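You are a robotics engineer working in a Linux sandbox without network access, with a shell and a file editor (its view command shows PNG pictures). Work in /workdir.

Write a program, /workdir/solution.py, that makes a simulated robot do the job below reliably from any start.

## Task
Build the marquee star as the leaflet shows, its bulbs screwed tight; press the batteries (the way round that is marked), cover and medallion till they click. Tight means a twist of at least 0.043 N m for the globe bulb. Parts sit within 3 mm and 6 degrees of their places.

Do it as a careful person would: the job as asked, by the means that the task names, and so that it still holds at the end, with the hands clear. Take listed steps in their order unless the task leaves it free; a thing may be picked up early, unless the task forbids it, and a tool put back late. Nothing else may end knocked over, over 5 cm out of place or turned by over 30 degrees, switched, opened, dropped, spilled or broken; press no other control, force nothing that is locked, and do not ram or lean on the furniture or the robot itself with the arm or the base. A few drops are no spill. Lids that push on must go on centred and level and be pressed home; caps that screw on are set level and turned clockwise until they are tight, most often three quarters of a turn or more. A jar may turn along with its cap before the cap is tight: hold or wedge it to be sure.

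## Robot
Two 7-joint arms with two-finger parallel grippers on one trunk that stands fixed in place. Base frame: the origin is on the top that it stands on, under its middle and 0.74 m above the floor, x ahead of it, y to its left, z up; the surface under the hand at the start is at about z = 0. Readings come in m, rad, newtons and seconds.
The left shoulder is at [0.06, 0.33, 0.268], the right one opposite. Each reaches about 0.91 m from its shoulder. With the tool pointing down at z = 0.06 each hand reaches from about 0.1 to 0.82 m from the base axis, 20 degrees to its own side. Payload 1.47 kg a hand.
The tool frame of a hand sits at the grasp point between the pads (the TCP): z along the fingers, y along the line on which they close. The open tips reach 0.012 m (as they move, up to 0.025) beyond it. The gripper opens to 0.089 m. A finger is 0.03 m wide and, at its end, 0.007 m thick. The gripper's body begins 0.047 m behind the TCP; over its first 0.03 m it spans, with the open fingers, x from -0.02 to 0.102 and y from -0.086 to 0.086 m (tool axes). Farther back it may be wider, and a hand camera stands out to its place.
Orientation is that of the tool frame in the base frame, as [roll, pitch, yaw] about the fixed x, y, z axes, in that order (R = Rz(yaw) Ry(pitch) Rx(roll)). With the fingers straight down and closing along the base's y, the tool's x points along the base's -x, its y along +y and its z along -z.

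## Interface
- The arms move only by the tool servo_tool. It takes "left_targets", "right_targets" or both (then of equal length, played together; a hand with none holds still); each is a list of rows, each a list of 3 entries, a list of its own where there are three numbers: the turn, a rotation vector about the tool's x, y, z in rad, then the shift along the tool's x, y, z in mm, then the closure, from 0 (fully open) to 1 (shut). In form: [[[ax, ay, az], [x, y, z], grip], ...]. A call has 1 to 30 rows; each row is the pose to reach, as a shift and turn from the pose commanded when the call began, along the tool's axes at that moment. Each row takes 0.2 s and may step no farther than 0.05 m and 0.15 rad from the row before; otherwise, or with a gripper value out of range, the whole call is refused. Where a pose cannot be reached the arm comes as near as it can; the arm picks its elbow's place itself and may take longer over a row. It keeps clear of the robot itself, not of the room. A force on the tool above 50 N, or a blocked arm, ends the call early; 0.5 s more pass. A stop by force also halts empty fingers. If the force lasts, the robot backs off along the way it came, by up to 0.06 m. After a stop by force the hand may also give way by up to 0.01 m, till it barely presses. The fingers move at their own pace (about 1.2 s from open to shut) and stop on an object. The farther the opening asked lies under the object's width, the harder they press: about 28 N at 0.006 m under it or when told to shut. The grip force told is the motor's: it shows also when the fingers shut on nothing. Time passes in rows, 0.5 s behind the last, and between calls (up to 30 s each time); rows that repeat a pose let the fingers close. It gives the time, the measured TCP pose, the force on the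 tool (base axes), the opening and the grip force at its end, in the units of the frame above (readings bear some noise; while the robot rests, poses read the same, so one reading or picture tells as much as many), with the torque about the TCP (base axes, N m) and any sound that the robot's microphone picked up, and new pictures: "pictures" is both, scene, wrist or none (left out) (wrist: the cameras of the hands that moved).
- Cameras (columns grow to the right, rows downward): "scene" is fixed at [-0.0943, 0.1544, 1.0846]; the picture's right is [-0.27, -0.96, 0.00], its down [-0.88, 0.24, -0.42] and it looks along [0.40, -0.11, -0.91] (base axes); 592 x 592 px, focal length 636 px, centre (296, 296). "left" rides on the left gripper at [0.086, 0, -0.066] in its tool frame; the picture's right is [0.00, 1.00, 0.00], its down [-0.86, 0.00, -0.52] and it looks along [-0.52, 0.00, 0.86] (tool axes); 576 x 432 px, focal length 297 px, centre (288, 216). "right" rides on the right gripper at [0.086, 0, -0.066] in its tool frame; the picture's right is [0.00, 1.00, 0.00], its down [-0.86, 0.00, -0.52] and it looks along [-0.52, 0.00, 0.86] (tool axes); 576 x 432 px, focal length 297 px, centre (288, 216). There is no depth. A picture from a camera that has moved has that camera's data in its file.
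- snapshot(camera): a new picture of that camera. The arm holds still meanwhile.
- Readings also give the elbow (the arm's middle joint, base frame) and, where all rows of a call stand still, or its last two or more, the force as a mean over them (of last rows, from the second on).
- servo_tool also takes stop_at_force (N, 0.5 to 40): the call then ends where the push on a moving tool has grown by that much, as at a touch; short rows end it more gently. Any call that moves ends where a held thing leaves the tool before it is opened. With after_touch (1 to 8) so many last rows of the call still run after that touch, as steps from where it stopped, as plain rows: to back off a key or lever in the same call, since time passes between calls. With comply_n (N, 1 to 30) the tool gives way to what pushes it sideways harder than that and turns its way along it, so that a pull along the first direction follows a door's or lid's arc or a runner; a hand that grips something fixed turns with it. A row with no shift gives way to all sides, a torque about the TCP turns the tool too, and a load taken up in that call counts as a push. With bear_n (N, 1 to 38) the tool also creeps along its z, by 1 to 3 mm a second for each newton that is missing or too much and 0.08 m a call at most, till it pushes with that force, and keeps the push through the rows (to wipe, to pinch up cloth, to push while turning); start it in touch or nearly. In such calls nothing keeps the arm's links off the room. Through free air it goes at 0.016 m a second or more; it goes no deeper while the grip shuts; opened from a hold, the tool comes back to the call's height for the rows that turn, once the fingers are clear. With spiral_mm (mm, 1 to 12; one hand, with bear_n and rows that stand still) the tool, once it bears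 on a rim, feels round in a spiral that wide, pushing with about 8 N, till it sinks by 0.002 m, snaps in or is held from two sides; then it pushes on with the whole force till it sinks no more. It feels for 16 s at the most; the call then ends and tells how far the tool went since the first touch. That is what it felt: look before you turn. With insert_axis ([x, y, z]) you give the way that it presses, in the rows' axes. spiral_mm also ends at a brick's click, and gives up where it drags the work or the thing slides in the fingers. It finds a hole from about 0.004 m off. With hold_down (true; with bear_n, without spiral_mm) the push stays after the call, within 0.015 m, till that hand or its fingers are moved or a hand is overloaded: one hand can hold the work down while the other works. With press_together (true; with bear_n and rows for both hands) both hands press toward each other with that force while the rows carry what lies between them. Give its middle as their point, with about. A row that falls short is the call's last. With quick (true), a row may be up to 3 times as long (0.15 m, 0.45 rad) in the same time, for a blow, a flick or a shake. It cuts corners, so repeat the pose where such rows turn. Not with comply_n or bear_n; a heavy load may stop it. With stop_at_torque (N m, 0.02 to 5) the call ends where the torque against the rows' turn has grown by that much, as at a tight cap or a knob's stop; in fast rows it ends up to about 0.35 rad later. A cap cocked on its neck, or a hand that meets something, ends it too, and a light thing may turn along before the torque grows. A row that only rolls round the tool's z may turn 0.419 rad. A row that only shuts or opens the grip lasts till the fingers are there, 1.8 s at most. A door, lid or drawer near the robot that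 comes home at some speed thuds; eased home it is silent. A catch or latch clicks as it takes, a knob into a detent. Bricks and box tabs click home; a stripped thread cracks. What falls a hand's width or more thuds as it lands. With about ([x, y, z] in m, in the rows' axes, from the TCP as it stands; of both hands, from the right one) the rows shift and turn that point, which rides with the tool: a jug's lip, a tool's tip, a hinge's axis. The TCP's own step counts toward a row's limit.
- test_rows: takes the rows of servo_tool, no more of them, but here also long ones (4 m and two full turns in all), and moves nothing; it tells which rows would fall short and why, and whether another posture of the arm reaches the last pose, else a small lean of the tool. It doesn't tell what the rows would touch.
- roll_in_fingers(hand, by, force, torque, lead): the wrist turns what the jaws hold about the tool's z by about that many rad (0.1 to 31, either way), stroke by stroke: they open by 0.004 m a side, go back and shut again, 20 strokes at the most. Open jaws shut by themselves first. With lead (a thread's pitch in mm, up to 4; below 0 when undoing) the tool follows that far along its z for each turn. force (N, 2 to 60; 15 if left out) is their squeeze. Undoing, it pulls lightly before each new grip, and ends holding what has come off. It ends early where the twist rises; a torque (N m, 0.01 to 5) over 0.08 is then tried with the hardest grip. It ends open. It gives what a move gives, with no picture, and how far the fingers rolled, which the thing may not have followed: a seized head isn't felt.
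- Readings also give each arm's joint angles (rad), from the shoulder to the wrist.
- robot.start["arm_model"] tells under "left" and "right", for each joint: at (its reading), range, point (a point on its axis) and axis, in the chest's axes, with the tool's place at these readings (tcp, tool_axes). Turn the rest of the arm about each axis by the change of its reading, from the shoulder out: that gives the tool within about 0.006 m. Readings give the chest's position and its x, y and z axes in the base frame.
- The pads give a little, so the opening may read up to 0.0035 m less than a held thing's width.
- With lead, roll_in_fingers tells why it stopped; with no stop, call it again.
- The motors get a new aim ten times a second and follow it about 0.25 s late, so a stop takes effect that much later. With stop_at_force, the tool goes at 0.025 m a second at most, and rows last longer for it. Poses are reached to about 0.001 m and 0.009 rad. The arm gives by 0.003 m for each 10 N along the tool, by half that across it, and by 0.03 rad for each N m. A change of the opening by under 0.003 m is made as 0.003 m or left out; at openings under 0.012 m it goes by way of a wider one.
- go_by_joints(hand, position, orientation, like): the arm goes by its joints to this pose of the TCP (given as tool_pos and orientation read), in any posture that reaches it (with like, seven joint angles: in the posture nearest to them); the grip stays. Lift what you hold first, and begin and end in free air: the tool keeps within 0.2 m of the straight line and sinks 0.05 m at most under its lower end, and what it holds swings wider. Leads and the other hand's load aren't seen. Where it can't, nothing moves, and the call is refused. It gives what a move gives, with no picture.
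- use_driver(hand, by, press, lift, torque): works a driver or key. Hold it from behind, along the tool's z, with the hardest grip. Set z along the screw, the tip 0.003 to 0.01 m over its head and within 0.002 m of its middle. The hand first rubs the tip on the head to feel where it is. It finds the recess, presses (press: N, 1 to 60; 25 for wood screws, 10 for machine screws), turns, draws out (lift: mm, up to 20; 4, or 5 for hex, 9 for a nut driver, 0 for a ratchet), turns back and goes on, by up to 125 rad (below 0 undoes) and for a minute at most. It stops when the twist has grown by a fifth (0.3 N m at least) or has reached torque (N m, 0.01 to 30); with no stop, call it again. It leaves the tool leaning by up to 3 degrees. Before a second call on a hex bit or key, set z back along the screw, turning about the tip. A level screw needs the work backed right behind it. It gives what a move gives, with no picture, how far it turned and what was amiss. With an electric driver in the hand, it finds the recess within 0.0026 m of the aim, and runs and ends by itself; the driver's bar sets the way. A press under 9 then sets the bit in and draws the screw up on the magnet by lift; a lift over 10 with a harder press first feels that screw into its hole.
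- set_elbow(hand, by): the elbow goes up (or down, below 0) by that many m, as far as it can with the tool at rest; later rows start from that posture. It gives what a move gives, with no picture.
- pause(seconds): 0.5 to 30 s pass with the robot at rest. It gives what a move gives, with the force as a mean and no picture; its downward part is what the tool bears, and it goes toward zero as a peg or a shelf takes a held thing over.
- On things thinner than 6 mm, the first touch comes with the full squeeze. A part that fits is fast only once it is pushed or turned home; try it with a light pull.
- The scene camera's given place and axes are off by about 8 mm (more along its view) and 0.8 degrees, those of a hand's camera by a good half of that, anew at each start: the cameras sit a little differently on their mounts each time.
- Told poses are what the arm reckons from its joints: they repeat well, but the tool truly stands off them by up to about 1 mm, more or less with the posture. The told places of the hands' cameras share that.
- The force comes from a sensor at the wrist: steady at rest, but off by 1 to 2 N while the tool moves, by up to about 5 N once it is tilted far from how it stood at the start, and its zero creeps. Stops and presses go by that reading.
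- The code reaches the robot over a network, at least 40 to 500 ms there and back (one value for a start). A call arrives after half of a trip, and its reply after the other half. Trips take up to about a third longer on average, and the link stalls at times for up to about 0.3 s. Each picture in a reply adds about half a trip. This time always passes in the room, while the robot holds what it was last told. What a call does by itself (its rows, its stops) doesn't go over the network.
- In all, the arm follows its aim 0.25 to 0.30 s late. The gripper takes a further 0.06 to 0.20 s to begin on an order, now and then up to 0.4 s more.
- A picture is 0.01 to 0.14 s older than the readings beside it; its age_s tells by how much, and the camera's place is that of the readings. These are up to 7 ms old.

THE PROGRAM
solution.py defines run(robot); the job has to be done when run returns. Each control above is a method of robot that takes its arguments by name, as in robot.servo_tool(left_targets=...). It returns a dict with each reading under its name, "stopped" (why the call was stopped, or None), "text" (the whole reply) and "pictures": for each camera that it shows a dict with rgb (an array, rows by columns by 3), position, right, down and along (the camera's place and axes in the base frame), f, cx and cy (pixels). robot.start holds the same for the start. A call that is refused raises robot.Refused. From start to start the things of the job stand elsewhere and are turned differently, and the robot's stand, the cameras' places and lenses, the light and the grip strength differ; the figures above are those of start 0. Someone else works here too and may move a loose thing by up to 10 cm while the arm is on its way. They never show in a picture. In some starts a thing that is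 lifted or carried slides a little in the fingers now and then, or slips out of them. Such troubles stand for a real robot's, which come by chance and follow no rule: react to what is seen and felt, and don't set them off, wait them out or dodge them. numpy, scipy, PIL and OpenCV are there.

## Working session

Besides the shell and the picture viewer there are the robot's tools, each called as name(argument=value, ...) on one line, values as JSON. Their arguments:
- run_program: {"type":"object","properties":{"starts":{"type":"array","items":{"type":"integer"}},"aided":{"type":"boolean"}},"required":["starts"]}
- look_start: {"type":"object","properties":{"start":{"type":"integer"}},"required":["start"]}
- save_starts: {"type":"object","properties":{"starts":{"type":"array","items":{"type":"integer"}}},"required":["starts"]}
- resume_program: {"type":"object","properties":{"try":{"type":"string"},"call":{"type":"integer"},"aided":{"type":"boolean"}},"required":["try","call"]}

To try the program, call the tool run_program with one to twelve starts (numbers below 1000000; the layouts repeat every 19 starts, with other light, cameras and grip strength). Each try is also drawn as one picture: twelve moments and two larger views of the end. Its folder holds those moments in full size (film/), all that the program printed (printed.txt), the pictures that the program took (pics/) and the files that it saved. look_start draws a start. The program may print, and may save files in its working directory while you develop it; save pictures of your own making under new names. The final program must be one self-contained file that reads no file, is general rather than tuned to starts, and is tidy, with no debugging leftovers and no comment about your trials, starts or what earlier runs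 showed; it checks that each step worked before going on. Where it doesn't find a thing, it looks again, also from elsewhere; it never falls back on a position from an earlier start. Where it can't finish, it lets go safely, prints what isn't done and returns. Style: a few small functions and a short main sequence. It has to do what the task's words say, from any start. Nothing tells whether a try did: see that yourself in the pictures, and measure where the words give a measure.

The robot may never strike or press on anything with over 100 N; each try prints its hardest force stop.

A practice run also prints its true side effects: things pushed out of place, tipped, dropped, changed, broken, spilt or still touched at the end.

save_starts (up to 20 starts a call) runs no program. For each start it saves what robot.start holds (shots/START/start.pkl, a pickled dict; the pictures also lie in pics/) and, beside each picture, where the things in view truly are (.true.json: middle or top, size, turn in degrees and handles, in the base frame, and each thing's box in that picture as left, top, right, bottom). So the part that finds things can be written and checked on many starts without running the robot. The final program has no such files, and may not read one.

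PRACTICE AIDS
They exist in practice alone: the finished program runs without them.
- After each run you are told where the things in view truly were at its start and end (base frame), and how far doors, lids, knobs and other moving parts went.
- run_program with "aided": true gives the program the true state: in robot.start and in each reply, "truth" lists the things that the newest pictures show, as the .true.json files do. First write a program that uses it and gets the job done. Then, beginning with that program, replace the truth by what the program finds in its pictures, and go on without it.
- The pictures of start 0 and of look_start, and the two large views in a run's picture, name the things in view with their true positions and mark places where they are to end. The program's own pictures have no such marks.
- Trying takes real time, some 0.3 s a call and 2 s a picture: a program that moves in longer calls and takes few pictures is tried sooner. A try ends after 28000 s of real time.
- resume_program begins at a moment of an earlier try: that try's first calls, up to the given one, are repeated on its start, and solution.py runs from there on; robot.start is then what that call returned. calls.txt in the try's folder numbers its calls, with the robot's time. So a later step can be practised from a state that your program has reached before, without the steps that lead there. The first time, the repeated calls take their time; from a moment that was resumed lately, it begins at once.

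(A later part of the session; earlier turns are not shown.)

```bash
cd /workdir && cat src/f_world.py src/g_handling.py
```

```text
# ---------------------------------------------------------------- finding things

NEEDED = ((FACE, 1), (HOLDER, 1), (REST, 1), (BATTERY, 2), (COVER, 1), (MEDALLION, 1), (BULB, 5))
SURVEY = ((0.54, 0.15, 1.6, 0.13), (0.47, 0.16, 1.7, 0.6), (0.42, 0.28, 2.3, 0.6), (0.18, 0.15, -1.3, 0.4))
SECOND_LOOK = ((0.3, 0.08, -0.9, 0.0), (0.43, 0.1, 0.0, 0.3), (0.34, 0.26, 1.4, 0.45))


class World:
    """The arms and what is known to lie around them."""

    def __init__(self, robot):
        self.robot, self.arms = robot, [Arm(robot, "left"), Arm(robot, "right")]
        self.things, self.table, self.covered, self.shell = [], None, None, None
        self.bounds = np.array([[0, 0, -1, -0.29]])

    def other(self, arm):
        return self.arms[1 - self.arms.index(arm)]

    def all(self, kind):
        return [thing for thing in self.things if thing.kind is kind]

    def obstacles(self, arm, ignore=(), parked=False):
        """Spheres to keep clear of, each with a margin: the robot won't go close to itself."""
        other = self.other(arm)
        robot = np.vstack([POST, arm.pedestal, other.body(PARKED if parked else other.joints)])
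        things = [spheres(thing.solid()) for thing in self.things if thing not in (arm.load, *ignore)]
        return np.vstack([spheres(robot, 0.02), *things])

    def on_table(self, step, centre=(0.4, 0), radius=1.0, margin=0.0):
        points = grid(*(middle + np.arange(-radius, radius, step) for middle in centre[:2]), 0)
        return points[(points[:, :2] @ self.table[:, :2].T + self.table[:, 2]).max(1) < -margin]

    def places(self, kind, centre=(0.4, 0), radius=1.1):
        """Where a loose thing may have its origin: on the table, on flat things or in a seat."""
        points = self.on_table(kind.step, centre, radius, 0.05 if kind is LEAFLET else -0.02)
        if kind not in (LEAFLET, SHELL, HOLDER, REST, FACE):
            flat = [thing.solid() for thing in self.things if thing.kind in (HOLDER, REST)]
            flat += [Thing(FACE, self.shell.pose @ seat).solid() for seat in self.shell.seats(FACE)]
            for solid in flat:
                gaps, nearest = KDTree(solid[:, :2]).query(points[:, :2], distance_upper_bound=0.007)
                points[np.isfinite(gaps), 2] = solid[nearest[np.isfinite(gaps)], 2]
        points[:, 2] += kind.height
        if kind is BULB:
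            points = np.vstack([points, *(spot(holder.pose @ STANDS) for holder in self.all(HOLDER))])
        if kind in SEATS:
            points = np.vstack([points, spot(self.shell.pose @ SEATS[kind])])
        return points[norm(points[:, :2] - centre[:2], axis=1) < radius]

    def stance(self, globe):
        """The direction of the stem if a bulb with its globe there stands in the holder or in a socket."""
        seats = np.vstack([self.shell.pose @ SEATS[BULB], *(holder.pose @ STANDS for holder in self.all(HOLDER))])
        offsets = spot(seats) - globe
        for offset in offsets[(norm(offsets[:, :2], axis=1) < 0.014) & (abs(offsets[:, 2]) < 0.0055)]:
            return unit(np.append(offset[:2] * ramp(norm(offset[:2]), 0.0015, 0.003), -0.028))
        return None

    def taken(self, kind, but=None):
        """The origins of the known things of a kind, loose or mounted."""
        return np.array([(9, 9, 9), *(spot(thing.pose) for thing in self.all(kind) if thing is not but),
                         *(spot(self.shell.pose @ seat) for seat in self.shell.seats(kind))])

    def mask(self, view):
        view.hide_spheres(np.vstack([POST, *(arm.body(arm.joints)[:29] for arm in self.arms)]) - (0, 0, 0, 0.004))
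        for leaflet in self.all(LEAFLET):
            view.hide(leaflet.solid()[:, :3])
        return view

    def look(self, arm):
        """A new picture. What the hand holds is measured in it and then masked."""
        view = View(self.robot.snapshot(camera=arm.name)["pictures"][arm.name], arm)
        if arm.load:
            measure_hold(arm, view)
            view.hide_spheres(arm.load.solid() + (0, 0, 0, 0.005))
        return self.mask(view)


def measure_hold(arm, view):
    """Finds how the load sits between the fingers now; it may have slid or swung since it was gripped."""
    arm.check_load()
    kind, pose = arm.load.kind, arm.pose @ arm.gripped
    shape, spread = GLOBE_ALONE if kind is BULB else kind, (0.002, 0.0004, 0.002, 0.006, 0.06, 0.04)
    pose, support = refine([view], shape, pose, spread, arm.pose)
    if support < 0.8:
        spread = np.array([0.003, 0.0005, 0.004, 0.03, 0.08, 0.08]) * ((1, 1, 1, 0, 0, 0) if kind is BULB else 1)
        starts = nudged(arm.pose @ arm.hold, arm.pose, np.random.default_rng(0).normal(size=(40, 6)) * spread)
        fits = [refine([view], shape, start, spread, arm.pose, (12, 8, 5, 3, 2, 2)) for start in starts]
        slid, better = max(fits, key=lambda fit: fit[1] - 20 * apart(pose, fit[0]))
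        if better > support + 0.1:
            pose, support, arm.gripped = slid, better, inv(arm.pose) @ slid
    if support < 0.35:
        raise Setback(f"can't make out the {kind.name} in the fingers")
    if kind is BULB:
        near = DIRECTIONS[DIRECTIONS @ pose[:3, 2] > 0.6]
        pose = find_stem([view], pose, near, -0.25 * norm(near - pose[:3, 2], axis=1))
    arm.load.pose, arm.hold = pose, inv(arm.pose) @ pose


def oriented(views, thing, pose):
    """Of the poses with that outline, the one whose marks show, or else the nearest to the thing's last one."""
    twins = pose @ thing.kind.twins
    scores = np.maximum(likeness(views, thing.marks, twins), 0.55) if thing.marks else 0
    return twins[np.argmax(scores - 0.01 * norm(rotvec(inv(thing.pose) @ twins), axis=1))]


def outline(world, views, thing, pose, doubt):
    """Fits the thing's edges near the pose; returns the pose and the share of the edges that agree."""
    kind = thing.kind
    if kind is BULB:
        pose, support = refine(views, GLOBE_ALONE, pose, (doubt, doubt, 0.001, 0, 0, 0), reaches=(10, 6, 3, 2))
        stem = world.stance(spot(pose))
        if stem is None:
            lying = DIRECTIONS[abs(DIRECTIONS[:, 2]) < 0.72]
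            pose = find_stem(views, pose, lying, -0.12 * abs(lying[:, 2] + 0.39))
            stem = pose[:3, 2]
        return pointing(spot(pose), stem), support
    spread = (doubt, doubt, 0.0007, 0.003, 0.003, 0.1 * (kind is not MEDALLION))
    fitted, support = refine(views, kind, pose, spread, reaches=(12, 8, 5, 3, 2, 2))
    if kind is COVER and spot(pose)[2] < 0.003 and open_ends(views, fitted) < -0.015:
        fitted, support = refine(views, kind, fitted @ turn(z=np.pi / 2), spread)
    return level(fitted, spot(pose)[2]), support


def recognise(world, thing, view):
    """Finds the thing in the view, where it was or up to 0.14 m from there; returns whether it did."""
    pose, support = outline(world, [view], thing, thing.pose, 0.004)
    if support < 0.6:
        places = world.places(thing.kind, spot(thing.pose), 0.14)
        places = places[cdist(places, world.taken(thing.kind, thing)).min(1) > 0.02]
        fits = [outline(world, [view], thing, oriented([view], thing, guess), 0.004)
                for guess, score in search([view], thing.kind, places) if score > 0.5]
        pose, support = max([(pose, support), *fits], key=lambda fit: fit[1])
    if support >= 0.55:
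        thing.pose = pose
    return support >= 0.55


def locate(world, arm, thing):
    """Looks at the thing from where the hand is, then from higher up and other sides; returns the view."""
    yaw = heading(arm.pose @ DOWN)
    for height, around_by in ((0.16, 0), (0.22, 2.1), (0.22, -2.1), (None, None)):
        view = world.look(arm)
        if recognise(world, thing, view):
            return view
        if height:
            vantage(world, arm, spot(thing.pose), height, yaw + around_by)
    raise Setback(f"the {thing.kind.name} is not where it was")


def inspect(world, thing):
    """Takes a close, slanting look at the thing with the nearer hand, or else with the other."""
    near, far = sorted(world.arms, key=lambda arm: abs(norm(spot(thing.pose) - arm.chain.shoulder) - 0.5))
    for arm in (near, far):
        with suppress(Setback):
            vantage(world, arm, spot(thing.pose), 0.08, heading(thing.pose))
            return locate(world, arm, thing)
    raise Setback(f"can't get a look at the {thing.kind.name}")


def look_around(world, stations):
    views = []
    for arm, side in zip(world.arms, (1, -1)):
        for x, y, yaw, lean in stations:
            pose = viewpoint((x, side * y, 0.5), side * yaw, lean)
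            if travel(world, arm, pose, pose):
                views.append(world.look(arm))
    return views


def find_room(world, views):
    """Finds the table, the leaflet on it and the wall behind the leaflet."""
    x, y = np.arange(-0.3, 1.1, 0.01), np.arange(-1, 1, 0.01)
    cells = grid(x, y, 0)
    green = share(views, "table", cells).reshape(len(y), len(x)) > 0.6
    labels = ndimage.label(ndimage.binary_opening(green, iterations=2))[0].ravel()
    top = cells[labels == np.bincount(labels)[1:].argmax() + 1]
    world.table, world.covered = ConvexHull(top[:, :2]).equations, cells[~green.ravel()]
    leaflet = search(views, LEAFLET, world.places(LEAFLET))[0][0]
    world.things = [Thing(LEAFLET, leaflet)]
    normals = (leaflet @ turn(z=np.linspace(-0.45, 0.45, 61)))[:, :3, 0]
    depths = top @ normals.T
    back = (depths > depths.max(0) - 0.02).sum(0).argmax()
    world.bounds = np.array([[0, 0, -2, -0.002], [*normals[back], depths[:, back].max() + 0.025]])
    for view in views:
        world.mask(view)


def find_shell(world, views):
    found = search(views, SHELL, world.places(SHELL))
    if not found or found[0][1] < 0.6:
        raise Setback("can't find the shell")
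    world.shell = world.shell or Thing(SHELL, found[0][0])
    world.shell.pose = oriented(views, world.shell, found[0][0])
    world.things = [*world.all(LEAFLET), world.shell]


def find_parts(world, views):
    """Finds what is still loose; returns whether all of it was found."""
    world.things, complete = [*world.all(LEAFLET), world.shell], True
    for kind, count in NEEDED:
        count -= len(world.shell.seats(kind))
        places = world.places(kind)
        found = search(views, kind, places[cdist(places, world.taken(kind)).min(1) > 0.02], count) if count else []
        things = [Thing(kind, pose) for pose, score in found[:count] if score > 0.72]
        for thing in things:
            thing.pose = oriented(views, thing, thing.pose)
            if kind.edges:
                thing.pose = outline(world, views, thing, thing.pose, 0.003)[0]
        world.things += things
        complete &= len(things) == count
    return complete


def calibrate(world, arm):
    """Finds how the arm's camera really sits, from views of the shell's rim with the wrist turned."""
    shell, views = world.shell, []
    first = np.arctan2(*(spot(shell.pose) - arm.chain.shoulder)[1::-1])
    for yaw, height in zip(first + np.array([0.7, 2.3, 3.9, 5.5]), (0.17, 0.11, 0.17, 0.11)):
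        vantage(world, arm, spot(shell.pose @ shift(z=0.042)), height, yaw)
        views.append(world.look(arm))
    guess = settle(views, SHELL.probes, shell.pose, (0.008, 0.008, 0, 0, 0, 0.05))[0]

    def placed(change):
        return guess @ frame((*change[6:8], 0), (0, 0, change[8]))

    change, support = fit_edges(
        views, SHELL, lambda change: [inv(view.told @ frame(change[:3], change[3:6])) @ placed(change) for view in views],
        (*[0.005] * 3, *[0.012] * 3, 0.006, 0.006, 0.05), (20, 14, 10, 7, 5, 3, 2, 2))
    if support < 0.7:
        raise Setback("the views of the shell don't agree")
    arm.mount, arm.doubt = frame(change[:3], change[3:6]), 0.001
    shell.pose = oriented(views, shell, placed(change))


def survey(world, stations):
    """Finds everything anew with the hands' cameras; the first time, also calibrates them."""
    views = look_around(world, stations)
    if world.table is None:
        find_room(world, views)
    find_shell(world, views)
    for arm in reversed(world.arms):
        if arm.doubt > 0.001:
            calibrate(world, arm)
    if not find_parts(world, views) and stations == SURVEY:
        find_parts(world, views + look_around(world, SECOND_LOOK))


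# ---------------------------------------------------------------- picking and placing

HOVER = 0.07


def standing(thing):
    return slant(thing.pose) < 0.45


def grips(thing):
    """Tool poses that grip the thing."""
    kind, stem = thing.kind, thing.pose[:3, 2]
    if kind is BULB:
        depth = shift(z=0.01 - fingertip(kind.width))
        if standing(thing):
            return combine(aimed(frame(spot(thing.pose)) @ DOWN, stem), turn(z=around(12)), depth)
        yaws = np.array([0, .26, -.26, .52, -.52, .75, -.75, 1.57, -1.57, 2.4, -2.4, 2.8, -2.8, np.pi])
        poses = combine(frame(spot(thing.pose)), turn(z=np.arctan2(-stem[1], -stem[0]) + yaws),
                        turn(y=(-0.25, 0, 0.25, 0.52, 0.62, 0.72)), DOWN, depth)
        return poses[hand_clearance(poses, kind.width + 0.004, spheres(thing.solid()[2:]), np.zeros((0, 4))) > 0.001]
    tilts = np.array([0, .25, -.25, .5, -.5, .7, -.7])
    lean = (shift(z=(0.015 - 0.013 * abs(tilts)) * abs(np.sin(tilts))) @ turn(y=tilts) @ DOWN
            @ shift(x=0.013 * tilts, z=-fingertip(kind.width)))
    yaws = heading(thing.pose) + around({BATTERY: 2, COVER: 4}.get(kind, 12))
    along = (0, 0.007, -0.007, 0.014, -0.014) if kind is BATTERY else 0
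    return combine(frame(spot(thing.pose) + (0, 0, kind.tips)), turn(z=yaws), shift(x=along), lean)


def seat_costs(world, arm, thing, tools):
    return rate(world, arm, tools, thing.kind.width + 0.008, [thing], shift(z=HOVER) @ tools)


def choose(world, thing, seats):
    """The arm and the grip that best take the thing to one of the seats; None if none does."""
    poses, options = grips(thing), []
    if thing.kind is COVER and spot(seats)[0, 2] > 0.005:  # in the shell there is room for fingers only at its skirts
        poses = poses[abs(poses[:, :3, 1] @ thing.pose[:3, 1]) > 0.5]
    above = poses @ shift(z=-HOVER)
    for arm in world.arms:
        costs = rate(world, arm, poses, thing.kind.width + 0.014, [thing], above)
        costs += 20 * norm((spot(poses) - spot(thing.pose))[:, :2], axis=1) + 0.5 * ~arm.is_at(above)
        options += [(costs[index], arm, poses[index]) for index in np.flatnonzero(np.isfinite(costs))]
    found = []
    for cost, arm, grip in sorted(options, key=lambda option: option[0]):
        if len(found) == 8 or any(total < cost + 0.2 for total, _ in found):
            break
        cost += seat_costs(world, arm, thing, seats @ inv(thing.pose) @ grip).min()
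        if np.isfinite(cost):
            found.append((cost, (arm, grip)))
    return min(found, key=lambda entry: entry[0])[1] if found else None


def close_on(world, arm, thing, grip):
    """Goes straight in to the grip and shuts the fingers if the thing is still there; else comes back out."""
    arm.reach(grip @ shift(z=-0.045))
    blocked = arm.move(grip, pace=0.005, stop_at_force=4)
    if recognise(world, thing, world.look(arm)) and apart(arm.pose, grips(thing)).min() < 0.005 and not blocked:
        arm.set_opening(0)
        if abs(arm.width - thing.kind.width) < 0.003:
            hold = inv(arm.pose) @ thing.pose
            arm.load, arm.clicked = thing, False
            arm.gripped = arm.hold = shift(y=-hold[1, 3]) @ hold
            return True
        blocked = True
        arm.set_opening(thing.kind.width + 0.014)
    arm.barred += [grip] * bool(blocked)
    arm.reach(grip @ shift(z=-HOVER))
    return False


def grasp(world, thing, seats):
    """Grips the thing so that it can go on to one of the seats; returns the arm, or None if there is no such grip."""
    seen = False
    for _ in range(12):
        choice = choose(world, thing, seats)
        if choice is None:
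            return None
        arm, grip = choice
        ready = seen and arm.is_at(grip @ shift(z=-HOVER))
        arm.set_opening(thing.kind.width + 0.014)
        if travel(world, arm, grip @ shift(z=-HOVER), grip):
            if ready and close_on(world, arm, thing, grip):
                return arm
            locate(world, arm, thing)
            seen = True
    raise Setback(f"can't get a grip on the {thing.kind.name}")


def lift(arm):
    """Lifts the load clear: straight out of a hole, else back the way that the hand came."""
    start = arm.aim
    arm.reach(shift(z=0.02) @ start, pace=0.005, stop_at_force=8)
    arm.reach(shift(z=0.02) @ start @ shift(z=-HOVER + 0.01))


def line_up(world, arm, base, seats):
    """Brings the load just over the best of the seats, which are given in the base's frame; returns that seat.

    The load may hide the base there; then the hand looks at the base from aside once.
    """
    located = False
    for _ in range(6):
        tools = base.pose @ seats @ inv(arm.hold)
        costs = seat_costs(world, arm, arm.load, tools) + 0.5 * ~arm.is_at(shift(z=HOVER) @ tools)
        seat = seats[travel_to_best(world, arm, tools, costs, HOVER)]
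        if not recognise(world, base, world.look(arm)) and not located:
            locate(world, arm, base)
        located, tool = True, base.pose @ seat @ inv(arm.hold)
        if arm.is_at(shift(z=HOVER) @ tool):
            arm.reach(shift(z=HOVER) @ tool)
            arm.reach(shift(z=0.02) @ tool, pace=0.005, stop_at_force=4)
            recognise(world, base, world.look(arm))
            if apart(tool, base.pose @ seat @ inv(arm.hold), 0.06) < 0.006:
                return seat
            arm.reach(shift(z=HOVER) @ tool)
    raise Setback(f"can't line the {arm.load.kind.name} up")


def lower(arm, pose):
    """Lowers the load onto the pose until it touches; returns how high over it that was."""
    tool = pose @ inv(arm.hold) @ inv(arm.pose) @ arm.aim
    if not arm.move(shift(z=0.015) @ tool, pace=0.005, stop_at_force=3):
        arm.move(shift(z=-0.007) @ tool, pace=0.0015, stop_at_force=3)
    arm.check_load()
    arm.load.pose = arm.pose @ arm.hold
    return spot(arm.load.pose)[2] - spot(pose)[2]


def set_in(world, arm, base, seats, slack):
    """Sets the load into one of the seats; a touch more than the slack over it, or none, means that it has missed."""
    for _ in range(5):
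        seat = line_up(world, arm, base, seats)
        height = lower(arm, base.pose @ seat)
        if -0.0055 < height < slack:
            return seat
        arm.rise(HOVER - height)
    raise Setback(f"the {arm.load.kind.name} does not go into its place")


def release(arm):
    thing, arm.load = arm.load, None
    if thing.kind is not BULB:
        thing.pose = level(thing.pose, spot(thing.pose)[2])
    arm.set_opening(thing.kind.width + 0.008)
    arm.rise(0.06)


def free_spots(world, thing, rests):
    """Poses on clear parts of the table, near its middle, in which the thing touches it when it is turned so."""
    points, solid = world.on_table(0.03, (0.33, 0), 0.6, 0.07), thing.kind.solid
    others = np.vstack([world.covered, *(other.solid()[:, :3] for other in world.things if other is not thing)])
    room = KDTree(others[:, :2]).query(points[:, :2])[0] - norm(solid[:, :3], axis=1).max()
    best = np.argsort(0.06 * norm(points - (0.33, 0, 0), axis=1) - np.minimum(room, 0.04))[:6]
    heights = np.maximum(0, (solid[:, 3] - apply(rests, solid[:, :3])[..., 2]).max(-1))
    return combine(frame(points[best]), turn(z=around(8)), shift(z=heights) @ rests)


def as_it_is(thing):
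    return frame(rotvec=rotvec(thing.pose))


def set_down(world, arm, spots):
    tools = spots @ inv(arm.hold)
    lower(arm, spots[travel_to_best(world, arm, tools, seat_costs(world, arm, arm.load, tools), HOVER)])
    release(arm)


def shift_one(world, things):
    """Moves one of the things to a better spot; a bulb, if that can be done, with its stem lowered."""
    for rests in (lambda thing: turn(y=(1.97, 1.6)) if thing.kind is BULB else np.eye(4), as_it_is):
        for thing in things:
            spots = free_spots(world, thing, rests(thing))
            arm = grasp(world, thing, spots)
            if arm:
                lift(arm)
                return set_down(world, arm, spots)
    raise Setback(f"no hand can take the {things[0].kind.name}")


def fetch(world, things, seats):
    """Picks up one of the things for one of the seats; where no arm can do both, by way of a better spot."""
    if not things:
        raise Setback("a part is missing")
    for attempt in range(5):
        for thing in things:
            arm = grasp(world, thing, seats)
            if arm:
                lift(arm)
                return arm
        if attempt:
            shift_one(world, things)
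        else:
            for thing in things:
                inspect(world, thing)
    raise Setback(f"no hand can take the {things[0].kind.name} to its place")
```

```bash
cd /workdir && cat src/h_job.py dev/hooks.py; cat tmp/s.sh tmp/d.sh tmp/v.py
```

```text
# ---------------------------------------------------------------- the job

ATTEMPTS = 8
GIVE = 0.00015    # how far the tool gives sideways, for each newton
TIGHT = 0.085     # N m; twice the twist that is asked for


def open_seats(shell, kind, turns):
    """The shell's empty seats for a kind of part, each at as many turns as the part may have there."""
    filled = np.array([(9, 9, 9), *map(spot, shell.seats(kind))])
    return combine(SEATS[kind][cdist(spot(SEATS[kind]), filled).min(1) > 0.02], turn(z=around(turns)))


def put_in(world, kind, turns, slack):
    """Lays a loose part into the shell and lets go of it; returns the arm, the part and its seat."""
    seats = open_seats(world.shell, kind, turns)
    arm = fetch(world, world.all(kind), world.shell.pose @ seats)
    part, seat = arm.load, set_in(world, arm, world.shell, seats, slack)
    release(arm)
    return arm, part, seat


def mount(world, part, seat):
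    world.things = [thing for thing in world.things if thing is not part]
    world.shell.mount(part.kind, seat)
    for arm in world.arms:
        arm.barred.clear()


def press_home(world, arm, part, seat, top):
    """Presses with shut fingers on the part's top, ever harder, until it clicks."""
    tool = frame(spot(world.shell.pose @ seat) + (0, 0, top + fingertip(0))) @ turn(z=heading(arm.aim @ DOWN)) @ DOWN
    arm.set_opening(0)
    arm.reach(shift(z=0.012) @ tool)
    arm.move(shift(z=-0.008) @ tool, pace=0.0015, stop_at_force=3)
    for force in (10, 16, 22, 28, 34):
        if not arm.clicked:
            eased = shift(*GIVE * arm.force[:2]) @ arm.aim
            arm.play(np.tile(eased, (10, 1, 1)), bear_n=force)
    if arm.clicked:
        mount(world, part, seat)
    arm.rise(HOVER)
    if not arm.clicked:
        raise Setback(f"the {part.kind.name} did not click")


def fit_battery(world):
    press_home(world, *put_in(world, BATTERY, 1, 0.009), top=0.007)


def fit_cover(world):
    for cover in world.all(COVER):
        inspect(world, cover)
    press_home(world, *put_in(world, COVER, 2, 0.003), top=0.016)


def fit_face(world):
    mount(world, *put_in(world, FACE, 5, 0.003)[1:])


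def fit_medallion(world):
    press_home(world, *put_in(world, MEDALLION, 20, 0.0035), top=0.024)


def stand_bulb(world, arm=None):
    """Stands the bulb in the arm's hand, or else a lying one, in the holder, where it can be taken from straight above."""
    if not world.all(HOLDER):
        raise Setback("can't find the holder")
    holder = world.all(HOLDER)[0]
    taken = world.taken(BULB, arm and arm.load)
    stands = combine(STANDS[cdist(spot(holder.pose @ STANDS), taken).min(1) > 0.044], turn(z=around(12)))
    arm = arm or fetch(world, world.all(BULB), holder.pose @ stands)
    set_in(world, arm, holder, stands, 0.003)
    release(arm)


def free_roll(world, arm, sense):
    """How far the tool can roll on in that sense, up to 2.8 rad."""
    rolls = np.arange(1, 29) * 0.1
    gaps = hand_clearance(arm.aim @ turn(z=sense * rolls), BULB.width + 0.012, world.obstacles(arm), world.bounds)
    blocked = (gaps < 0.0055) | (abs(arm.joints[6] + arm.chain.roll_sense * sense * rolls) > 2.9)
    return rolls[blocked].min(initial=2.9) - 0.1


def turn_back(world, arm, socket):
    """Takes a new, upright grip on the bulb, as far round as there is room."""
    upright = shift(*spot(socket)[:2], spot(arm.pose)[2]) @ turn(z=heading(arm.pose @ DOWN)) @ DOWN
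    arm.set_opening(BULB.width + 0.012)
    arm.aim = arm.pose
    arm.reach(upright)
    arm.play(arm.aim @ turn(z=-free_roll(world, arm, -1) * np.arange(1, 9) / 8))
    arm.set_opening(0)
    if abs(arm.width - BULB.width) > 0.003:
        raise Setback("the bulb is not in its socket")


def screw_tight(world, arm, socket, brisk):
    """Turns the bulb clockwise, briskly by that angle and then bit by bit, until it has sunk in and the twist is high."""
    twists, twist = [arm.twist], 0.0
    for _ in range(200):
        if free_roll(world, arm, 1) < 0.4:
            turn_back(world, arm, socket)
        start, guard = arm.pose, {"stop_at_torque": 0.1} if brisk > 0.3 else {}
        step = 0.04 if twist > 0.3 * TIGHT and not guard else 0.14
        angles = np.arange(step, max(step + 0.01, min(free_roll(world, arm, 1), brisk) * bool(guard)), step)
        stopped = arm.play(socket @ turn(z=angles) @ inv(socket) @ arm.aim, bear_n=3, **guard)
        brisk = 0 if stopped else brisk - heading(inv(start) @ arm.pose)
        twist = arm.twist - np.median(twists)
        twists.append(arm.twist)
        if twist > TIGHT:
            if spot(arm.pose @ arm.hold)[2] > spot(socket)[2]:
                break
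            return
    raise Setback("the bulb does not screw in tight")


def fit_bulb(world):
    shell, seats = world.shell, open_seats(world.shell, BULB, 12)
    begun = [bulb for bulb in world.all(BULB) if norm(spot(shell.pose @ seats) - spot(bulb.pose), axis=1).min() < 0.014]
    arm = grasp(world, begun[0], begun[0].pose[None]) if begun else None
    if not begun:
        if not any(map(standing, world.all(BULB))):
            stand_bulb(world)
        arm = fetch(world, list(filter(standing, world.all(BULB))), shell.pose @ seats)
        set_in(world, arm, shell, shift(z=0.0035) @ seats, 0.003)
    elif arm is None:
        raise Setback("no hand can take the bulb in the socket")
    bulb, arm.load = arm.load, None
    seat = seats[norm(spot(shell.pose @ seats) - spot(bulb.pose), axis=1).argmin()]
    world.things.remove(bulb)
    screw_tight(world, arm, frame(spot(shell.pose @ seat)) @ DOWN, 0 if begun else 17)
    mount(world, bulb, shift(z=-0.0035) @ seat)
    arm.set_opening(BULB.width + 0.012)
    arm.rise(HOVER)


def put_away(world, arm):
    """Puts the load down: a bulb in the holder, else on a free spot, or at the worst on what is below."""
    kind = arm.load.kind
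    with suppress(Setback):
        if kind is BULB:
            stand_bulb(world, arm)
    with suppress(Setback):
        if arm.holds():
            set_down(world, arm, free_spots(world, arm.load, turn(y=(1.97, 2.4)) if kind is BULB else np.eye(4)))
    for _ in range(10):
        if arm.holds() and arm.move(shift(z=-0.05) @ arm.aim, pace=0.003, stop_at_force=3):
            release(arm)


def clear_hands(world):
    """Raises the hands and puts down what they still hold."""
    for arm in world.arms:
        if not arm.holds():
            arm.load = None
            arm.set_opening(arm.opening or arm.width + 0.012)
        if spot(arm.pose)[2] < 0.16:
            arm.move(shift(z=0.17 - spot(arm.pose)[2]) @ arm.aim, pace=0.005, stop_at_force=10)
        if arm.load:
            put_away(world, arm)


STEPS = {BATTERY: fit_battery, COVER: fit_cover, FACE: fit_face, BULB: fit_bulb, MEDALLION: fit_medallion}


def still_to_do(world):
    return [kind for kind in SEATS for _ in SEATS[kind][len(world.shell.seats(kind)) if world.shell else 0:]]


def run(robot):
    world, stations, failures = World(robot), SURVEY, []
    for arm in world.arms:
        arm.move(shift(z=max(0, 0.36 - spot(arm.pose)[2])) @ arm.pose)
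    while still_to_do(world) and failures.count(len(still_to_do(world))) < ATTEMPTS:
        try:
            clear_hands(world)
            survey(world, stations)
            for kind in still_to_do(world):
                STEPS[kind](world)
        except (Setback, robot.Refused) as trouble:
            print("Setback:", trouble)
            stations = SURVEY + SECOND_LOOK
            failures.append(len(still_to_do(world)))
    with suppress(Setback, robot.Refused):
        clear_hands(world)
    print("Not done:", ", ".join(kind.name for kind in still_to_do(world)) or "nothing")
# dev only: logging
import os as _os, traceback as _tb
_src=open('/workdir/dev/lib.py').read()
exec(open('/workdir/dev/rec.py').read()); exec(_src[_src.index('np.set_print'):]); exec(open('/workdir/dev/replay.py').read())
_log=open('dev.txt','w'); _S={'truth':[],'n':0,'t':0,'pic':0}
def say(*a): print('%3d %4.0f'%(_S['n'],_S['t']),*a,file=_log,flush=True)
_print=print
class Rec2(Recorder):
    def __getattr__(s,name):
        f=Recorder.__getattr__(s,name)
        def call(**kw):
            try: r=f(**kw)
            except s.Refused as e:
                x=''
                if name=='go_by_joints' and 'w' in _S:
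                    w=_S['w']; a=w.arms[kw['hand']=='right']; q=np.linspace(a.joints,kw['like'],15); ob=w.obstacles(a); T=a.chain.forward(q)[0]; rb=ob[ob[:,4]>0]*(1,1,1,1,0); th=ob[ob[:,4]==0]; nb=np.array([[0,0,-1,1.]])
                    x='%s load %s room %.0f %.0f self %.0f %.0f q %s -> %s'%(a.name,bool(a.load),1e3*link_clearance(a,q,th,w.bounds).min(),1e3*hand_clearance(T,a.width,th,w.bounds).min(),1e3*link_clearance(a,q,rb,nb).min(),1e3*hand_clearance(T,a.width,rb,nb).min(),a.joints,np.array(kw['like']))
                say('REFUSED',name,x or str(e)[:300]); raise
            _S['n']=s.n; _S['t']=r.get('time',_S['t'])
            if name=='snapshot': _S['truth']=r.get('truth',[]); _S['pic']=s.n
            elif name=='test_rows':
                if 'short' in r['text']: say('SHORT',r['text'][:160])
            else:
                h=kw.get('hand') or ('left' if 'left_targets' in kw else 'right'); heard=[l for l in r['text'].split('\n') if l.startswith('heard')]
                if r['stopped'] or heard or 'bear_n' in kw and (kw['bear_n']>3 or r[h+'_wrist_torque'][2]>0.07):
                    say('   ',h[0],{k:v for k,v in kw.items() if k.startswith(('stop','bear'))} or name,'z %.1f w %.1f'%(r[h+'_tool_pos'][2]*1000,r[h+'_gripper_width']*1000),'F',*r[h+'_wrist_force'],'Tz',r[h+'_wrist_torque'][2],'q7 %.2f'%r[h+'_joint angles'][6],(r['stopped'] or '').replace('stopped in ','')[:75],*heard)
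            return r
        return call
def _wrap(name,after=None,before=None):
    f=globals()[name]
    def g(*a,**k):
        b=before(*a,**k) if before else None
        try: r=f(*a,**k)
        except Setback as e:
            if not getattr(e,'told',0): e.told=1; say('SETBACK in',name,':',e)
            raise
        if after: after(r,b,*a,**k)
        return r
    globals()[name]=g
_fe=fit_edges
def fit_edges(*a,**k):
    r=_fe(*a,**k); _S['sup']=r[1]; return r
def _pic(tag,view,kind,pose): cv2.imwrite('v%03d_%s.jpg'%(_S['pic'],tag),overlay(view,[(kind,pose)],2))
def _sup(view,kind,pose): return _fe([view],kind,lambda c:[inv(view.camera)@pose],[1],(2,))[1]
def _rec(r,b,w,th,v):
    _pic(th.kind.name,v,th.kind,th.pose); say('  see',th.kind.name,r,'sup %.2f'%_sup(v,th.kind,th.pose),show(th.pose),'moved %.1f'%(1000*apart(b,th.pose)),'err',fmt(err(_S['truth'],th.kind,th.pose)))
_wrap('recognise',_rec,lambda w,th,v:th.pose)
def _mh(r,b,arm,v):
    k=arm.load.kind; _pic('held',v,k,arm.load.pose); d=nudge_of(b,arm.hold)
    say('  hold',k.name,'sup %.2f'%_sup(v,k,arm.load.pose),'change',d,'err',fmt(err(_S['truth'],k,arm.load.pose)))
def nudge_of(a,b): return np.r_[(spot(b)-spot(a))*1000,np.degrees(rotvec(b@inv(a)))]
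_wrap('measure_hold',_mh,lambda arm,v:arm.hold)
_wrap('choose',lambda r,b,w,th,s:say('choose',th.kind.name,show(th.pose)[:3],r and (r[0].name,'tilt %.0f'%np.degrees(slant(r[1]))),'%.1fs'%(_tm.process_time()-b)),lambda *a:_tm.process_time())
_wrap('lower',lambda r,b,arm,pose:say('  lower: over seat %.1f'%(r*1000),'off',nudge_of(pose,arm.load.pose),'aim-pose',b),lambda arm,pose:nudge_of(arm.pose,arm.aim))
_wrap('find_room',None,lambda w,v:_S.update(w=w))
_wrap('close_on',lambda r,b,w,arm,th,g:say('  gripped' if r else '  NO GRIP','w %.1f'%(arm.width*1000)))
_wrap('calibrate',lambda r,b,w,arm:say('calibrated',arm.name,'%.2f'%_S['sup'],show(w.shell.pose)))
_wrap('find_parts',lambda r,b,w,v:say('parts',r,'; '.join(t.kind.name+' '+' '.join('%.0f'%x for x in spot(t.pose)*1000) for t in w.things)))
_wrap('travel',lambda r,b,w,a,p,k:r or say('NO TRAVEL',a.name,show(k),len(a.barred)))
_wrap('mount',lambda r,b,w,p,s:say('MOUNTED',p.kind.name))
for _n in ('survey','clear_hands','shift_one','stand_bulb','inspect','put_away',*(f.__name__ for f in STEPS.values())):
    _wrap(_n,None,lambda *a,_n=_n:say('==',_n))
STEPS={k:globals()[f.__name__] for k,f in STEPS.items()}
_run=run
def run(robot):
    r=Rec2(robot)
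    try: _run(r)
    except Exception: say('CRASH',_tb.format_exc()); _print('CRASH')
    say('END real %.0f cpu %.0f'%(_tm.time()-r.t0,_tm.process_time()))
ATTEMPTS=3
#!/bin/bash
# outline of a run: steps, setbacks
bash /workdir/tmp/d.sh $1 $2 $3 | grep -E "SETBACK|parts|MOUNTED|shift_one|put_away|NO GRIP|NO TRAVEL|CRASH|False sup" | sed -e 's/leaflet[^;]*; //' -e 's/battery rest[^;]*; //' | awk '{k=$3$4$5; if(k==p){c++}else{if(c)print "   x" c+1; c=0; print}; p=k}' | cut -c1-${4:-150}
#!/bin/bash
# compact log
sed -e 's/ row [0-9]* ([a-z]* hand): the \([a-z]*\) .*/ STOP \1/' -e "s/[{}']//g" -e 's/stop_at_//g' -e 's/  */ /g' -e 's/-0\. /0 /g' -e 's/ 0\. / 0 /g' -e 's/ True//' runs/$1/dev.txt | awk -v a=${2:-0} -v b=${3:-99999} '$1>=a && $1<=b' | cut -c1-150
import cv2,numpy as np,sys,glob
# v.py cols scale run:call[:tag] ...
cols,sc=int(sys.argv[1]),float(sys.argv[2]); ims=[]
for a in sys.argv[3:]:
    p=a.split(':'); f=sorted(glob.glob('/workdir/runs/%s/v%03d_%s*.jpg'%(p[0],int(p[1]),p[2] if len(p)>2 else '')))[0]
    im=cv2.imread(f)
    if sc>0: im=im[230:760,290:860]
    im=cv2.resize(im,None,fx=abs(sc),fy=abs(sc),interpolation=3); cv2.putText(im,a,(4,16),0,.5,(0,255,255),1); ims.append(im)
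ims+=[ims[0]*0]*(-len(ims)%cols)
cv2.imwrite('/workdir/tmp/m.png',np.vstack([np.hstack(ims[k:k+cols]) for k in range(0,len(ims),cols)]))
```

```bash
cd /workdir && for s in 11 13 15; do echo "=== $s"; bash tmp/s.sh 015_start$s 0 9999 190 | head -50; done
```

```text
=== 11
 68 82 parts shell 301 228 0; face 227 536 0; holder 331 -55 0; battery 115 22 11; battery 159 8 11; cover 5
 97 151 MOUNTED battery
101 156 == shift_one
123 189 see battery False sup 0.59 [ 450.4 -120.3 7.3 0 0. -45.1] moved 0.0 err 1/0/-0
   x2
154 230 MOUNTED battery
158 238 NO TRAVEL left [ 50.8 -123.8 80. -180. 0 -120.1] 1
   x3
205 306 MOUNTED cover
231 341 MOUNTED face
341 512 MOUNTED bulb
366 545 see holder False sup 0.00 [331.7 -54.6 0 0. 0 90.2] moved 0.0 err 0/-1/-180
   x2
371 551 SETBACK in stand_bulb : the right arm cant get there
372 553 == put_away
372 553 SETBACK in stand_bulb : the right arm cant get there
424 620 parts shell 304 227 0; holder 332 -56 0; medallion 230 -175 0; bulb 464 -136 17; bulb 338 -261 20; b
521 800 MOUNTED bulb
   x2
687 1078 == shift_one
   x2
825 1301 MOUNTED bulb
836 1317 == shift_one
   x2
876 1380 NO GRIP w 52.1
   x10
940 1449 SETBACK in shift_one : cant get a grip on the bulb
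985 1510 parts shell 303 226 0; holder 332 -56 0; medallion 230 -175 0; bulb 472 -82 20
1687 2510 SETBACK in fit_bulb : the right hand did not get there: stopped in STOP arm
1733 2569 parts shell 303 225 0; holder 332 -56 0; medallion 230 -176 0; bulb 321 296 59
1766 2642 see holder False sup 0.22 [331.9 -56.2 0 0. 0 90. ] moved 0.0 err 1/-1/180
   x5
1779 2659 SETBACK in stand_bulb : the holder is not where it was
1779 2659 == put_away
1783 2669 see holder False sup 0.36 [331.9 -56.2 0 0. 0 90. ] moved 0.0 err 1/-1/180
   x5
1796 2688 SETBACK in stand_bulb : the holder is not where it was
=== 13
 62 94 parts shell 274 238 0; face 109 568 0; holder 332 -56 0; battery 165 43 11; battery 211 25 11; cover 
 91 170 MOUNTED battery
   x2
149 273 MOUNTED cover
169 302 see shell False sup 0.04 [275.7 236.7 0 0. 0 2.5] moved 0.0 err 1/-0/-0
   x3
183 322 MOUNTED face
281 496 MOUNTED bulb
   x2
391 693 NO TRAVEL left [ 66.5 194.5 32.2 180. -41.3 27.4] 1
413 725 see holder False sup 0.00 [332.8 -56.8 0 0. 0 89.9] moved 0.0 err 2/-1/180
   x2
527 912 MOUNTED bulb
543 946 == shift_one
   x2
725 1267 MOUNTED bulb
735 1283 == shift_one
   x4
918 1660 SETBACK in shift_one : cant get a grip on the bulb
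970 1740 parts shell 279 237 0; holder 331 -56 0; medallion 160 -65 0; bulb 300 307 58
988 1794 see holder False sup 0.05 [331.2 -56.2 0 0. 0 90. ] moved 0.0 err 1/-1/-180
   x5
998 1815 SETBACK in stand_bulb : the holder is not where it was
998 1815 == put_away
999 1824 SETBACK in travel : the right arm was stopped: stopped (right hand): the held thing left the tool; the commanded pose is now the measured one
1003 1834 SETBACK in lower : the bulb has left the fingers
1036 1878 SETBACK in measure_hold : the bulb has left the fingers
=== 15
 60 94 parts shell 282 220 0; face 262 533 0; holder 326 -49 0; battery 210 23 11; battery 162 38 11; cover 
 93 190 MOUNTED battery
   x2
133 260 == shift_one
188 371 MOUNTED cover
234 447 MOUNTED face
252 482 see holder False sup 0.00 [326.1 -49.2 0 0. 0 100. ] moved 0.0 err 1/-1/180
   x2
356 674 MOUNTED bulb
388 738 see holder False sup 0.00 [326.4 -49.6 0 0. 0 100.2] moved 0.0 err 1/-1/-180
   x4
475 908 MOUNTED bulb
497 952 == shift_one
   x2
550 1056 see holder False sup 0.00 [325.8 -49.4 0 0. 0 100.2] moved 0.0 err 1/-1/-180
   x4
651 1244 MOUNTED bulb
665 1269 == shift_one
   x2
730 1403 see holder False sup 0.00 [325.9 -49.8 0 0. 0 100.2] moved 0.0 err 1/-1/-180
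   x20
821 1540 SETBACK in stand_bulb : the bulb does not go into its place
822 1542 == put_away
826 1545 see holder False sup 0.00 [324.6 -51. 0 0. 0 101. ] moved 0.0 err 0/-1/180
   x4
892 1652 parts shell 287 218 0; holder 325 -51 0; medallion 170 -225 0; bulb 283 7 47; bulb 356 219 60
962 1812 MOUNTED bulb
989 1860 see holder False sup 0.06 [324.7 -51.1 0 0. 0 100.7] moved 0.0 err 1/-1/180
   x5
1002 1890 SETBACK in stand_bulb : the holder is not where it was
1002 1890 == put_away
1006 1899 see holder False sup 0.16 [324.7 -51.1 0 0. 0 100.7] moved 0.0 err 1/-1/180
   x5
1019 1922 SETBACK in stand_bulb : the holder is not where it was
1021 1929 SETBACK in travel : the left arm was stopped: stopped (left hand): the held thing left the tool; the commanded pose is now the measured one
1025 1933 SETBACK in measure_hold : the bulb has left the fingers
1076 2013 parts shell 307 -2 0; holder 226 72 0; medallion 170 -225 0; bulb 488 -51 19
1079 2043 == shift_one
   x2
1145 2172 see holder False sup 0.14 [ 225.6 72.2 0 0. 0 -132. ] moved 0.0 err 56/-1/-90
   x5
1158 2195 SETBACK in stand_bulb : the holder is not where it was
1158 2195 == put_away
1162 2201 see holder False sup 0.12 [ 225.6 72.2 0 0. 0 -132. ] moved 0.0 err 56/-1/-90
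   x5
1175 2224 SETBACK in stand_bulb : the holder is not where it was
```

```bash
cd /workdir && bash tmp/d.sh 015_start11 640 990 | grep -v "^[0-9 ]* [lr] bear" | cut -c1-140 | head -150
```

```text
671 1050 MOUNTED bulb
673 1052 == fit_bulb
673 1052 == stand_bulb
673 1052 choose bulb [ 465.3 -135.8 17.4] None 1.4s
673 1052 choose bulb [ 135.7 -213.8 20. ] None 0.8s
673 1052 == inspect
679 1064 see bulb sup 0.97 [ 465.1 -135.7 17.3 0 66.4 -38.2] moved 0.4 err 1/-1/21/-1
679 1064 == inspect
687 1078 see bulb sup 0.99 [ 135.9 -214.1 19.7 -180. 65.8 -153.1] moved 0.7 err 1/-0/-179/-1
687 1078 choose bulb [ 465.1 -135.7 17.3] None 1.3s
687 1078 choose bulb [ 135.9 -214.1 19.7] None 0.8s
687 1078 == shift_one
687 1078 choose bulb [ 465.1 -135.7 17.3] (right, tilt 0) 2.3s
696 1098 see bulb sup 0.93 [ 464.2 -135.1 17.6 0 65.8 -38.2] moved 1.2 err 1/-0/21/-1
696 1098 choose bulb [ 464.2 -135.1 17.6] (right, tilt 0) 0.6s
701 1103 see bulb sup 0.73 [ 464. -134.9 17.3 0 65.6 -37.3] moved 0.6 err 1/-1/22/-1
702 1105 gripped w 39.1
708 1118 r force: 3 z 32.6 w 39.1 F -0.7 0.1 0.5 Tz 0.03 q7 -0.99 STOP force
708 1118 lower: over seat -0.3 off [ 0.4 0.5 -0.3 -0.1 -0.2 0.1] aim-pose [-0.1 0.6 -0.2 0 -0.2 0.2]
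710 1120 choose bulb [ 480.4 -149.5 19.7] None 0.9s
710 1120 choose bulb [ 135.9 -214.1 19.7] None 0.6s
710 1120 == shift_one
710 1120 choose bulb [ 480.4 -149.5 19.7] (right, tilt 0) 0.4s
714 1127 see bulb sup 0.97 [ 472.3 -141.7 19.2 180. 70.2 -44.2] moved 14.7 err 1/-0/159/3
714 1127 choose bulb [ 472.3 -141.7 19.2] (right, tilt 0) 0.6s
719 1133 see bulb sup 0.89 [ 472.2 -141.6 19.4 180. 67.1 -44.4] moved 1.7 err 1/-0/159/0
720 1135 gripped w 39.1
726 1146 r force: 3 z 33.9 w 39.1 F -1.3 0.0 0.7 Tz 0.02 q7 1.19 STOP force
726 1146 lower: over seat -0.5 off [ 0.2 -0.4 -0.5 0 0 0.2] aim-pose [-0.3 -0.2 -0.3 0 0.1 -0.2]
728 1148 choose bulb [ 480.2 -150.4 19.5] (right, tilt 30) 3.5s
734 1159 see bulb sup 0.98 [ 480.1 -151.2 19. 180. 69.1 -45.5] moved 1.5 err 1/-1/157/2
734 1159 choose bulb [ 480.1 -151.2 19. ] (right, tilt 30) 1.9s
739 1166 see bulb sup 0.97 [ 480.5 -151.3 18.7 -180. 68.4 -45.5] moved 0.6 err 1/-1/157/1
740 1168 gripped w 39.1
745 1174 hold bulb sup 0.86 change [-0.9 -0.4 0.6 -0.5 -0.1 0.4] err 2/0/0/-0
745 1174 see holder sup 1.00 [332.7 -55.6 0 0. 0 89.6] moved 1.7 err 1/-1/180
748 1181 hold bulb sup 0.85 change [ 0.6 0.2 -0.3 0.1 -0.3 -0.1] err 1/0/0/-1
748 1181 see holder sup 0.93 [332.3 -55.8 0 0. 0 89.8] moved 0.5 err 1/-1/180
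750 1186 r force: 3 z 57.6 w 39.1 F -0.8 0.1 0.4 Tz 0.07 q7 -0.52 STOP force
750 1186 lower: over seat 0.1 off [0.4 0.4 0.1 0 0.2 0.1] aim-pose [ 0.1 0.1 -0.5 0.1 0.1 0.2]
752 1188 choose bulb [ 302.5 -121.8 46.1] (right, tilt 0) 1.3s
756 1193 see bulb sup 1.00 [ 302.5 -122. 45.3 180. 0 0. ] moved 31.5 err 1/-1/0/0
756 1193 choose bulb [ 302.5 -122. 45.3] (right, tilt 0) 0.2s
761 1198 see bulb sup 0.79 [ 302.4 -122.1 45.7 180. 0 0. ] moved 0.4 err 1/-0/0/0
762 1200 gripped w 39.5
767 1206 hold bulb sup 0.94 change [ 0.1 -0.4 0.2 0 0.3 0 ] err 1/-1/0/0
767 1206 see shell sup 0.80 [301.3 228.2 0 0. 0 0.5] moved 1.2 err 1/0/-0
770 1210 hold bulb sup 0.92 change [ 0.5 0.1 0.2 -0.6 2.3 0 ] err 1/-1/0/2
770 1210 see shell sup 0.88 [301.7 228.4 0 0. 0 0.6] moved 0.4 err 1/0/-0
772 1215 r force: 3 z 82.3 w 39.5 F -1.4 0.0 0.6 Tz 0.01 q7 -1.95 STOP force
772 1215 lower: over seat -0.9 off [ 0 -0.6 -0.9 -0.1 0 0.3] aim-pose [ 0.1 -0.2 -0.6 0 -0.1 0.2]
825 1301 MOUNTED bulb
827 1303 == fit_bulb
827 1303 == stand_bulb
827 1303 choose bulb [ 135.9 -214.1 19.7] None 0.9s
827 1303 == inspect
836 1317 see bulb sup 0.91 [ 135.8 -213.9 20. -180. 66.7 -153.8] moved 0.7 err 1/0/-180/-0
836 1317 choose bulb [ 135.8 -213.9 20. ] None 0.9s
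836 1317 == shift_one
836 1317 choose bulb [ 135.8 -213.9 20. ] (left, tilt 30) 2.5s
843 1332 see bulb sup 0.98 [ 136.4 -213.4 19.1 -180. 68.9 -153.7] moved 1.6 err 1/-0/-180/2
843 1332 choose bulb [ 136.4 -213.4 19.1] (left, tilt 30) 0.7s
849 1338 see bulb sup 0.91 [ 136.4 -213.1 19.2 -180. 69.1 -154.5] moved 0.5 err 1/-0/180/2
850 1340 gripped w 38.0
857 1354 l force: 3 z 33.5 w 38.0 F -0.2 0.6 -0.1 Tz -0.03 q7 -0.41 STOP force
857 1354 lower: over seat -0.4 off [ 0.4 0.3 -0.4 -0.1 0 0.3] aim-pose [0 0.1 -0.3 0 0. 0.2]
859 1356 choose bulb [480.4 -89.7 19.6] None 2.1s
859 1356 == shift_one
859 1356 choose bulb [480.4 -89.7 19.6] (right, tilt 0) 0.9s
867 1369 see bulb sup 0.95 [472.4 -81.4 19.4 180. 69.6 -97.4] moved 15.7 err 0/-0/136/3
867 1369 choose bulb [472.4 -81.4 19.4] (right, tilt 0) 0.9s
870 1372 see bulb sup 0.98 [472.2 -81.5 19.4 180. 66.7 -97.7] moved 1.5 err 1/-1/135/-0
870 1372 choose bulb [472.2 -81.5 19.4] (right, tilt 0) 1.0s
875 1378 see bulb sup 0.96 [472.3 -81.2 19.5 180. 67.1 -44.4] moved 27.9 err 9/-0/-171/0
876 1380 NO GRIP w 52.1
877 1380 see bulb sup 0.99 [ 472.4 -81.4 19.6 -180. 68.7 -96.1] moved 27.1 err 1/-0/137/2
877 1380 choose bulb [472.4 -81.4 19.6] (right, tilt 0) 1.0s
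882 1385 see bulb sup 0.97 [472. -81.2 19.3 180. 67.1 -44.4] moved 27.1 err 9/-1/-171/0
883 1387 NO GRIP w 52.1
884 1387 see bulb sup 0.99 [ 472.2 -81.4 19.6 -180. 66.3 -97.7] moved 27.9 err 1/-0/135/-1
884 1387 choose bulb [472.2 -81.4 19.6] (right, tilt 0) 1.0s
889 1393 see bulb sup 0.95 [472.2 -81.3 19.5 180. 67.1 -44.4] moved 27.9 err 9/-0/-171/0
890 1395 NO GRIP w 52.1
891 1395 see bulb sup 1.00 [ 472.4 -81.3 19.6 -180. 66.9 -97.6] moved 27.9 err 0/-0/135/-0
891 1395 choose bulb [472.4 -81.3 19.6] (right, tilt 0) 1.0s
896 1401 see bulb sup 0.95 [ 472.1 -81.3 19.5 -180. 67.1 -44.4] moved 27.9 err 9/-0/-171/0
897 1403 NO GRIP w 52.1
898 1403 see bulb sup 1.00 [472.2 -81.5 19.4 180. 66.7 -97.8] moved 28.0 err 1/-1/135/-0
898 1403 choose bulb [472.2 -81.5 19.4] (right, tilt 0) 1.0s
903 1408 see bulb sup 0.95 [472.4 -81.2 19.4 180. 67.1 -44.4] moved 28.0 err 9/-1/-171/0
904 1410 NO GRIP w 52.1
905 1410 see bulb sup 0.96 [472.1 -81.3 19.7 180. 69.4 -96.7] moved 27.4 err 1/0/136/2
905 1410 choose bulb [472.1 -81.3 19.7] (right, tilt 0) 0.8s
910 1416 see bulb sup 0.96 [ 472.3 -81.1 19.5 -180. 67.1 -44.4] moved 27.4 err 9/-0/-171/0
911 1418 NO GRIP w 52.1
912 1418 see bulb sup 1.00 [ 472.3 -81.4 19.5 -180. 66.7 -97.8] moved 27.9 err 1/-0/135/-0
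912 1418 choose bulb [472.3 -81.4 19.5] (right, tilt 0) 1.2s
917 1424 see bulb sup 0.97 [472.1 -81.1 19.7 180. 67.1 -44.4] moved 27.9 err 9/-0/-171/0
918 1426 NO GRIP w 52.1
919 1426 see bulb sup 1.00 [ 472. -81.5 19.6 -180. 66.9 -97.6] moved 27.9 err 1/-0/135/-0
919 1426 choose bulb [472. -81.5 19.6] (right, tilt 0) 1.0s
924 1432 see bulb sup 0.97 [472.3 -81.4 19.4 180. 67.1 -44.4] moved 27.9 err 9/-0/-171/0
925 1433 NO GRIP w 52.1
926 1433 see bulb sup 0.99 [ 472.2 -81.2 19.4 -180. 66.7 -97.6] moved 27.9 err 1/-1/135/-0
926 1433 choose bulb [472.2 -81.2 19.4] (right, tilt 0) 1.0s
931 1440 see bulb sup 0.97 [472.2 -81.1 19.5 180. 67.1 -44.4] moved 27.9 err 9/-0/-171/0
932 1441 NO GRIP w 52.1
933 1441 see bulb sup 0.99 [ 472.2 -81.4 19.4 -180. 66.6 -97.5] moved 27.8 err 1/-1/135/-0
933 1441 choose bulb [472.2 -81.4 19.4] (right, tilt 0) 1.0s
938 1447 see bulb sup 0.95 [ 472.2 -81.2 19.3 -180. 67.1 -44.4] moved 27.8 err 9/-1/-171/0
939 1449 NO GRIP w 52.1
940 1449 see bulb sup 0.99 [ 472.2 -81.4 19.2 -180. 66.7 -97.5] moved 27.8 err 1/-1/136/-0
940 1449 SETBACK in shift_one : cant get a grip on the bulb
940 1449 == clear_hands
941 1453 == survey
985 1510 parts leaflet 500 256 0; shell 303 226 0; holder 332 -56 0; battery rest 138 14 0; medallion 230 -175 0; bulb 472 -82 20
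985 1510 == fit_bulb
985 1510 == stand_bulb
985 1510 choose bulb [472.3 -81.6 20. ] (right, tilt 30) 3.1s
988 1539 see bulb sup 0.96 [ 472.2 -81.8 19.2 -180. 68.7 -96.7] moved 1.2 err 1/-0/136/2
988 1539 choose bulb [472.2 -81.8 19.2] (right, tilt 30) 3.6s
```

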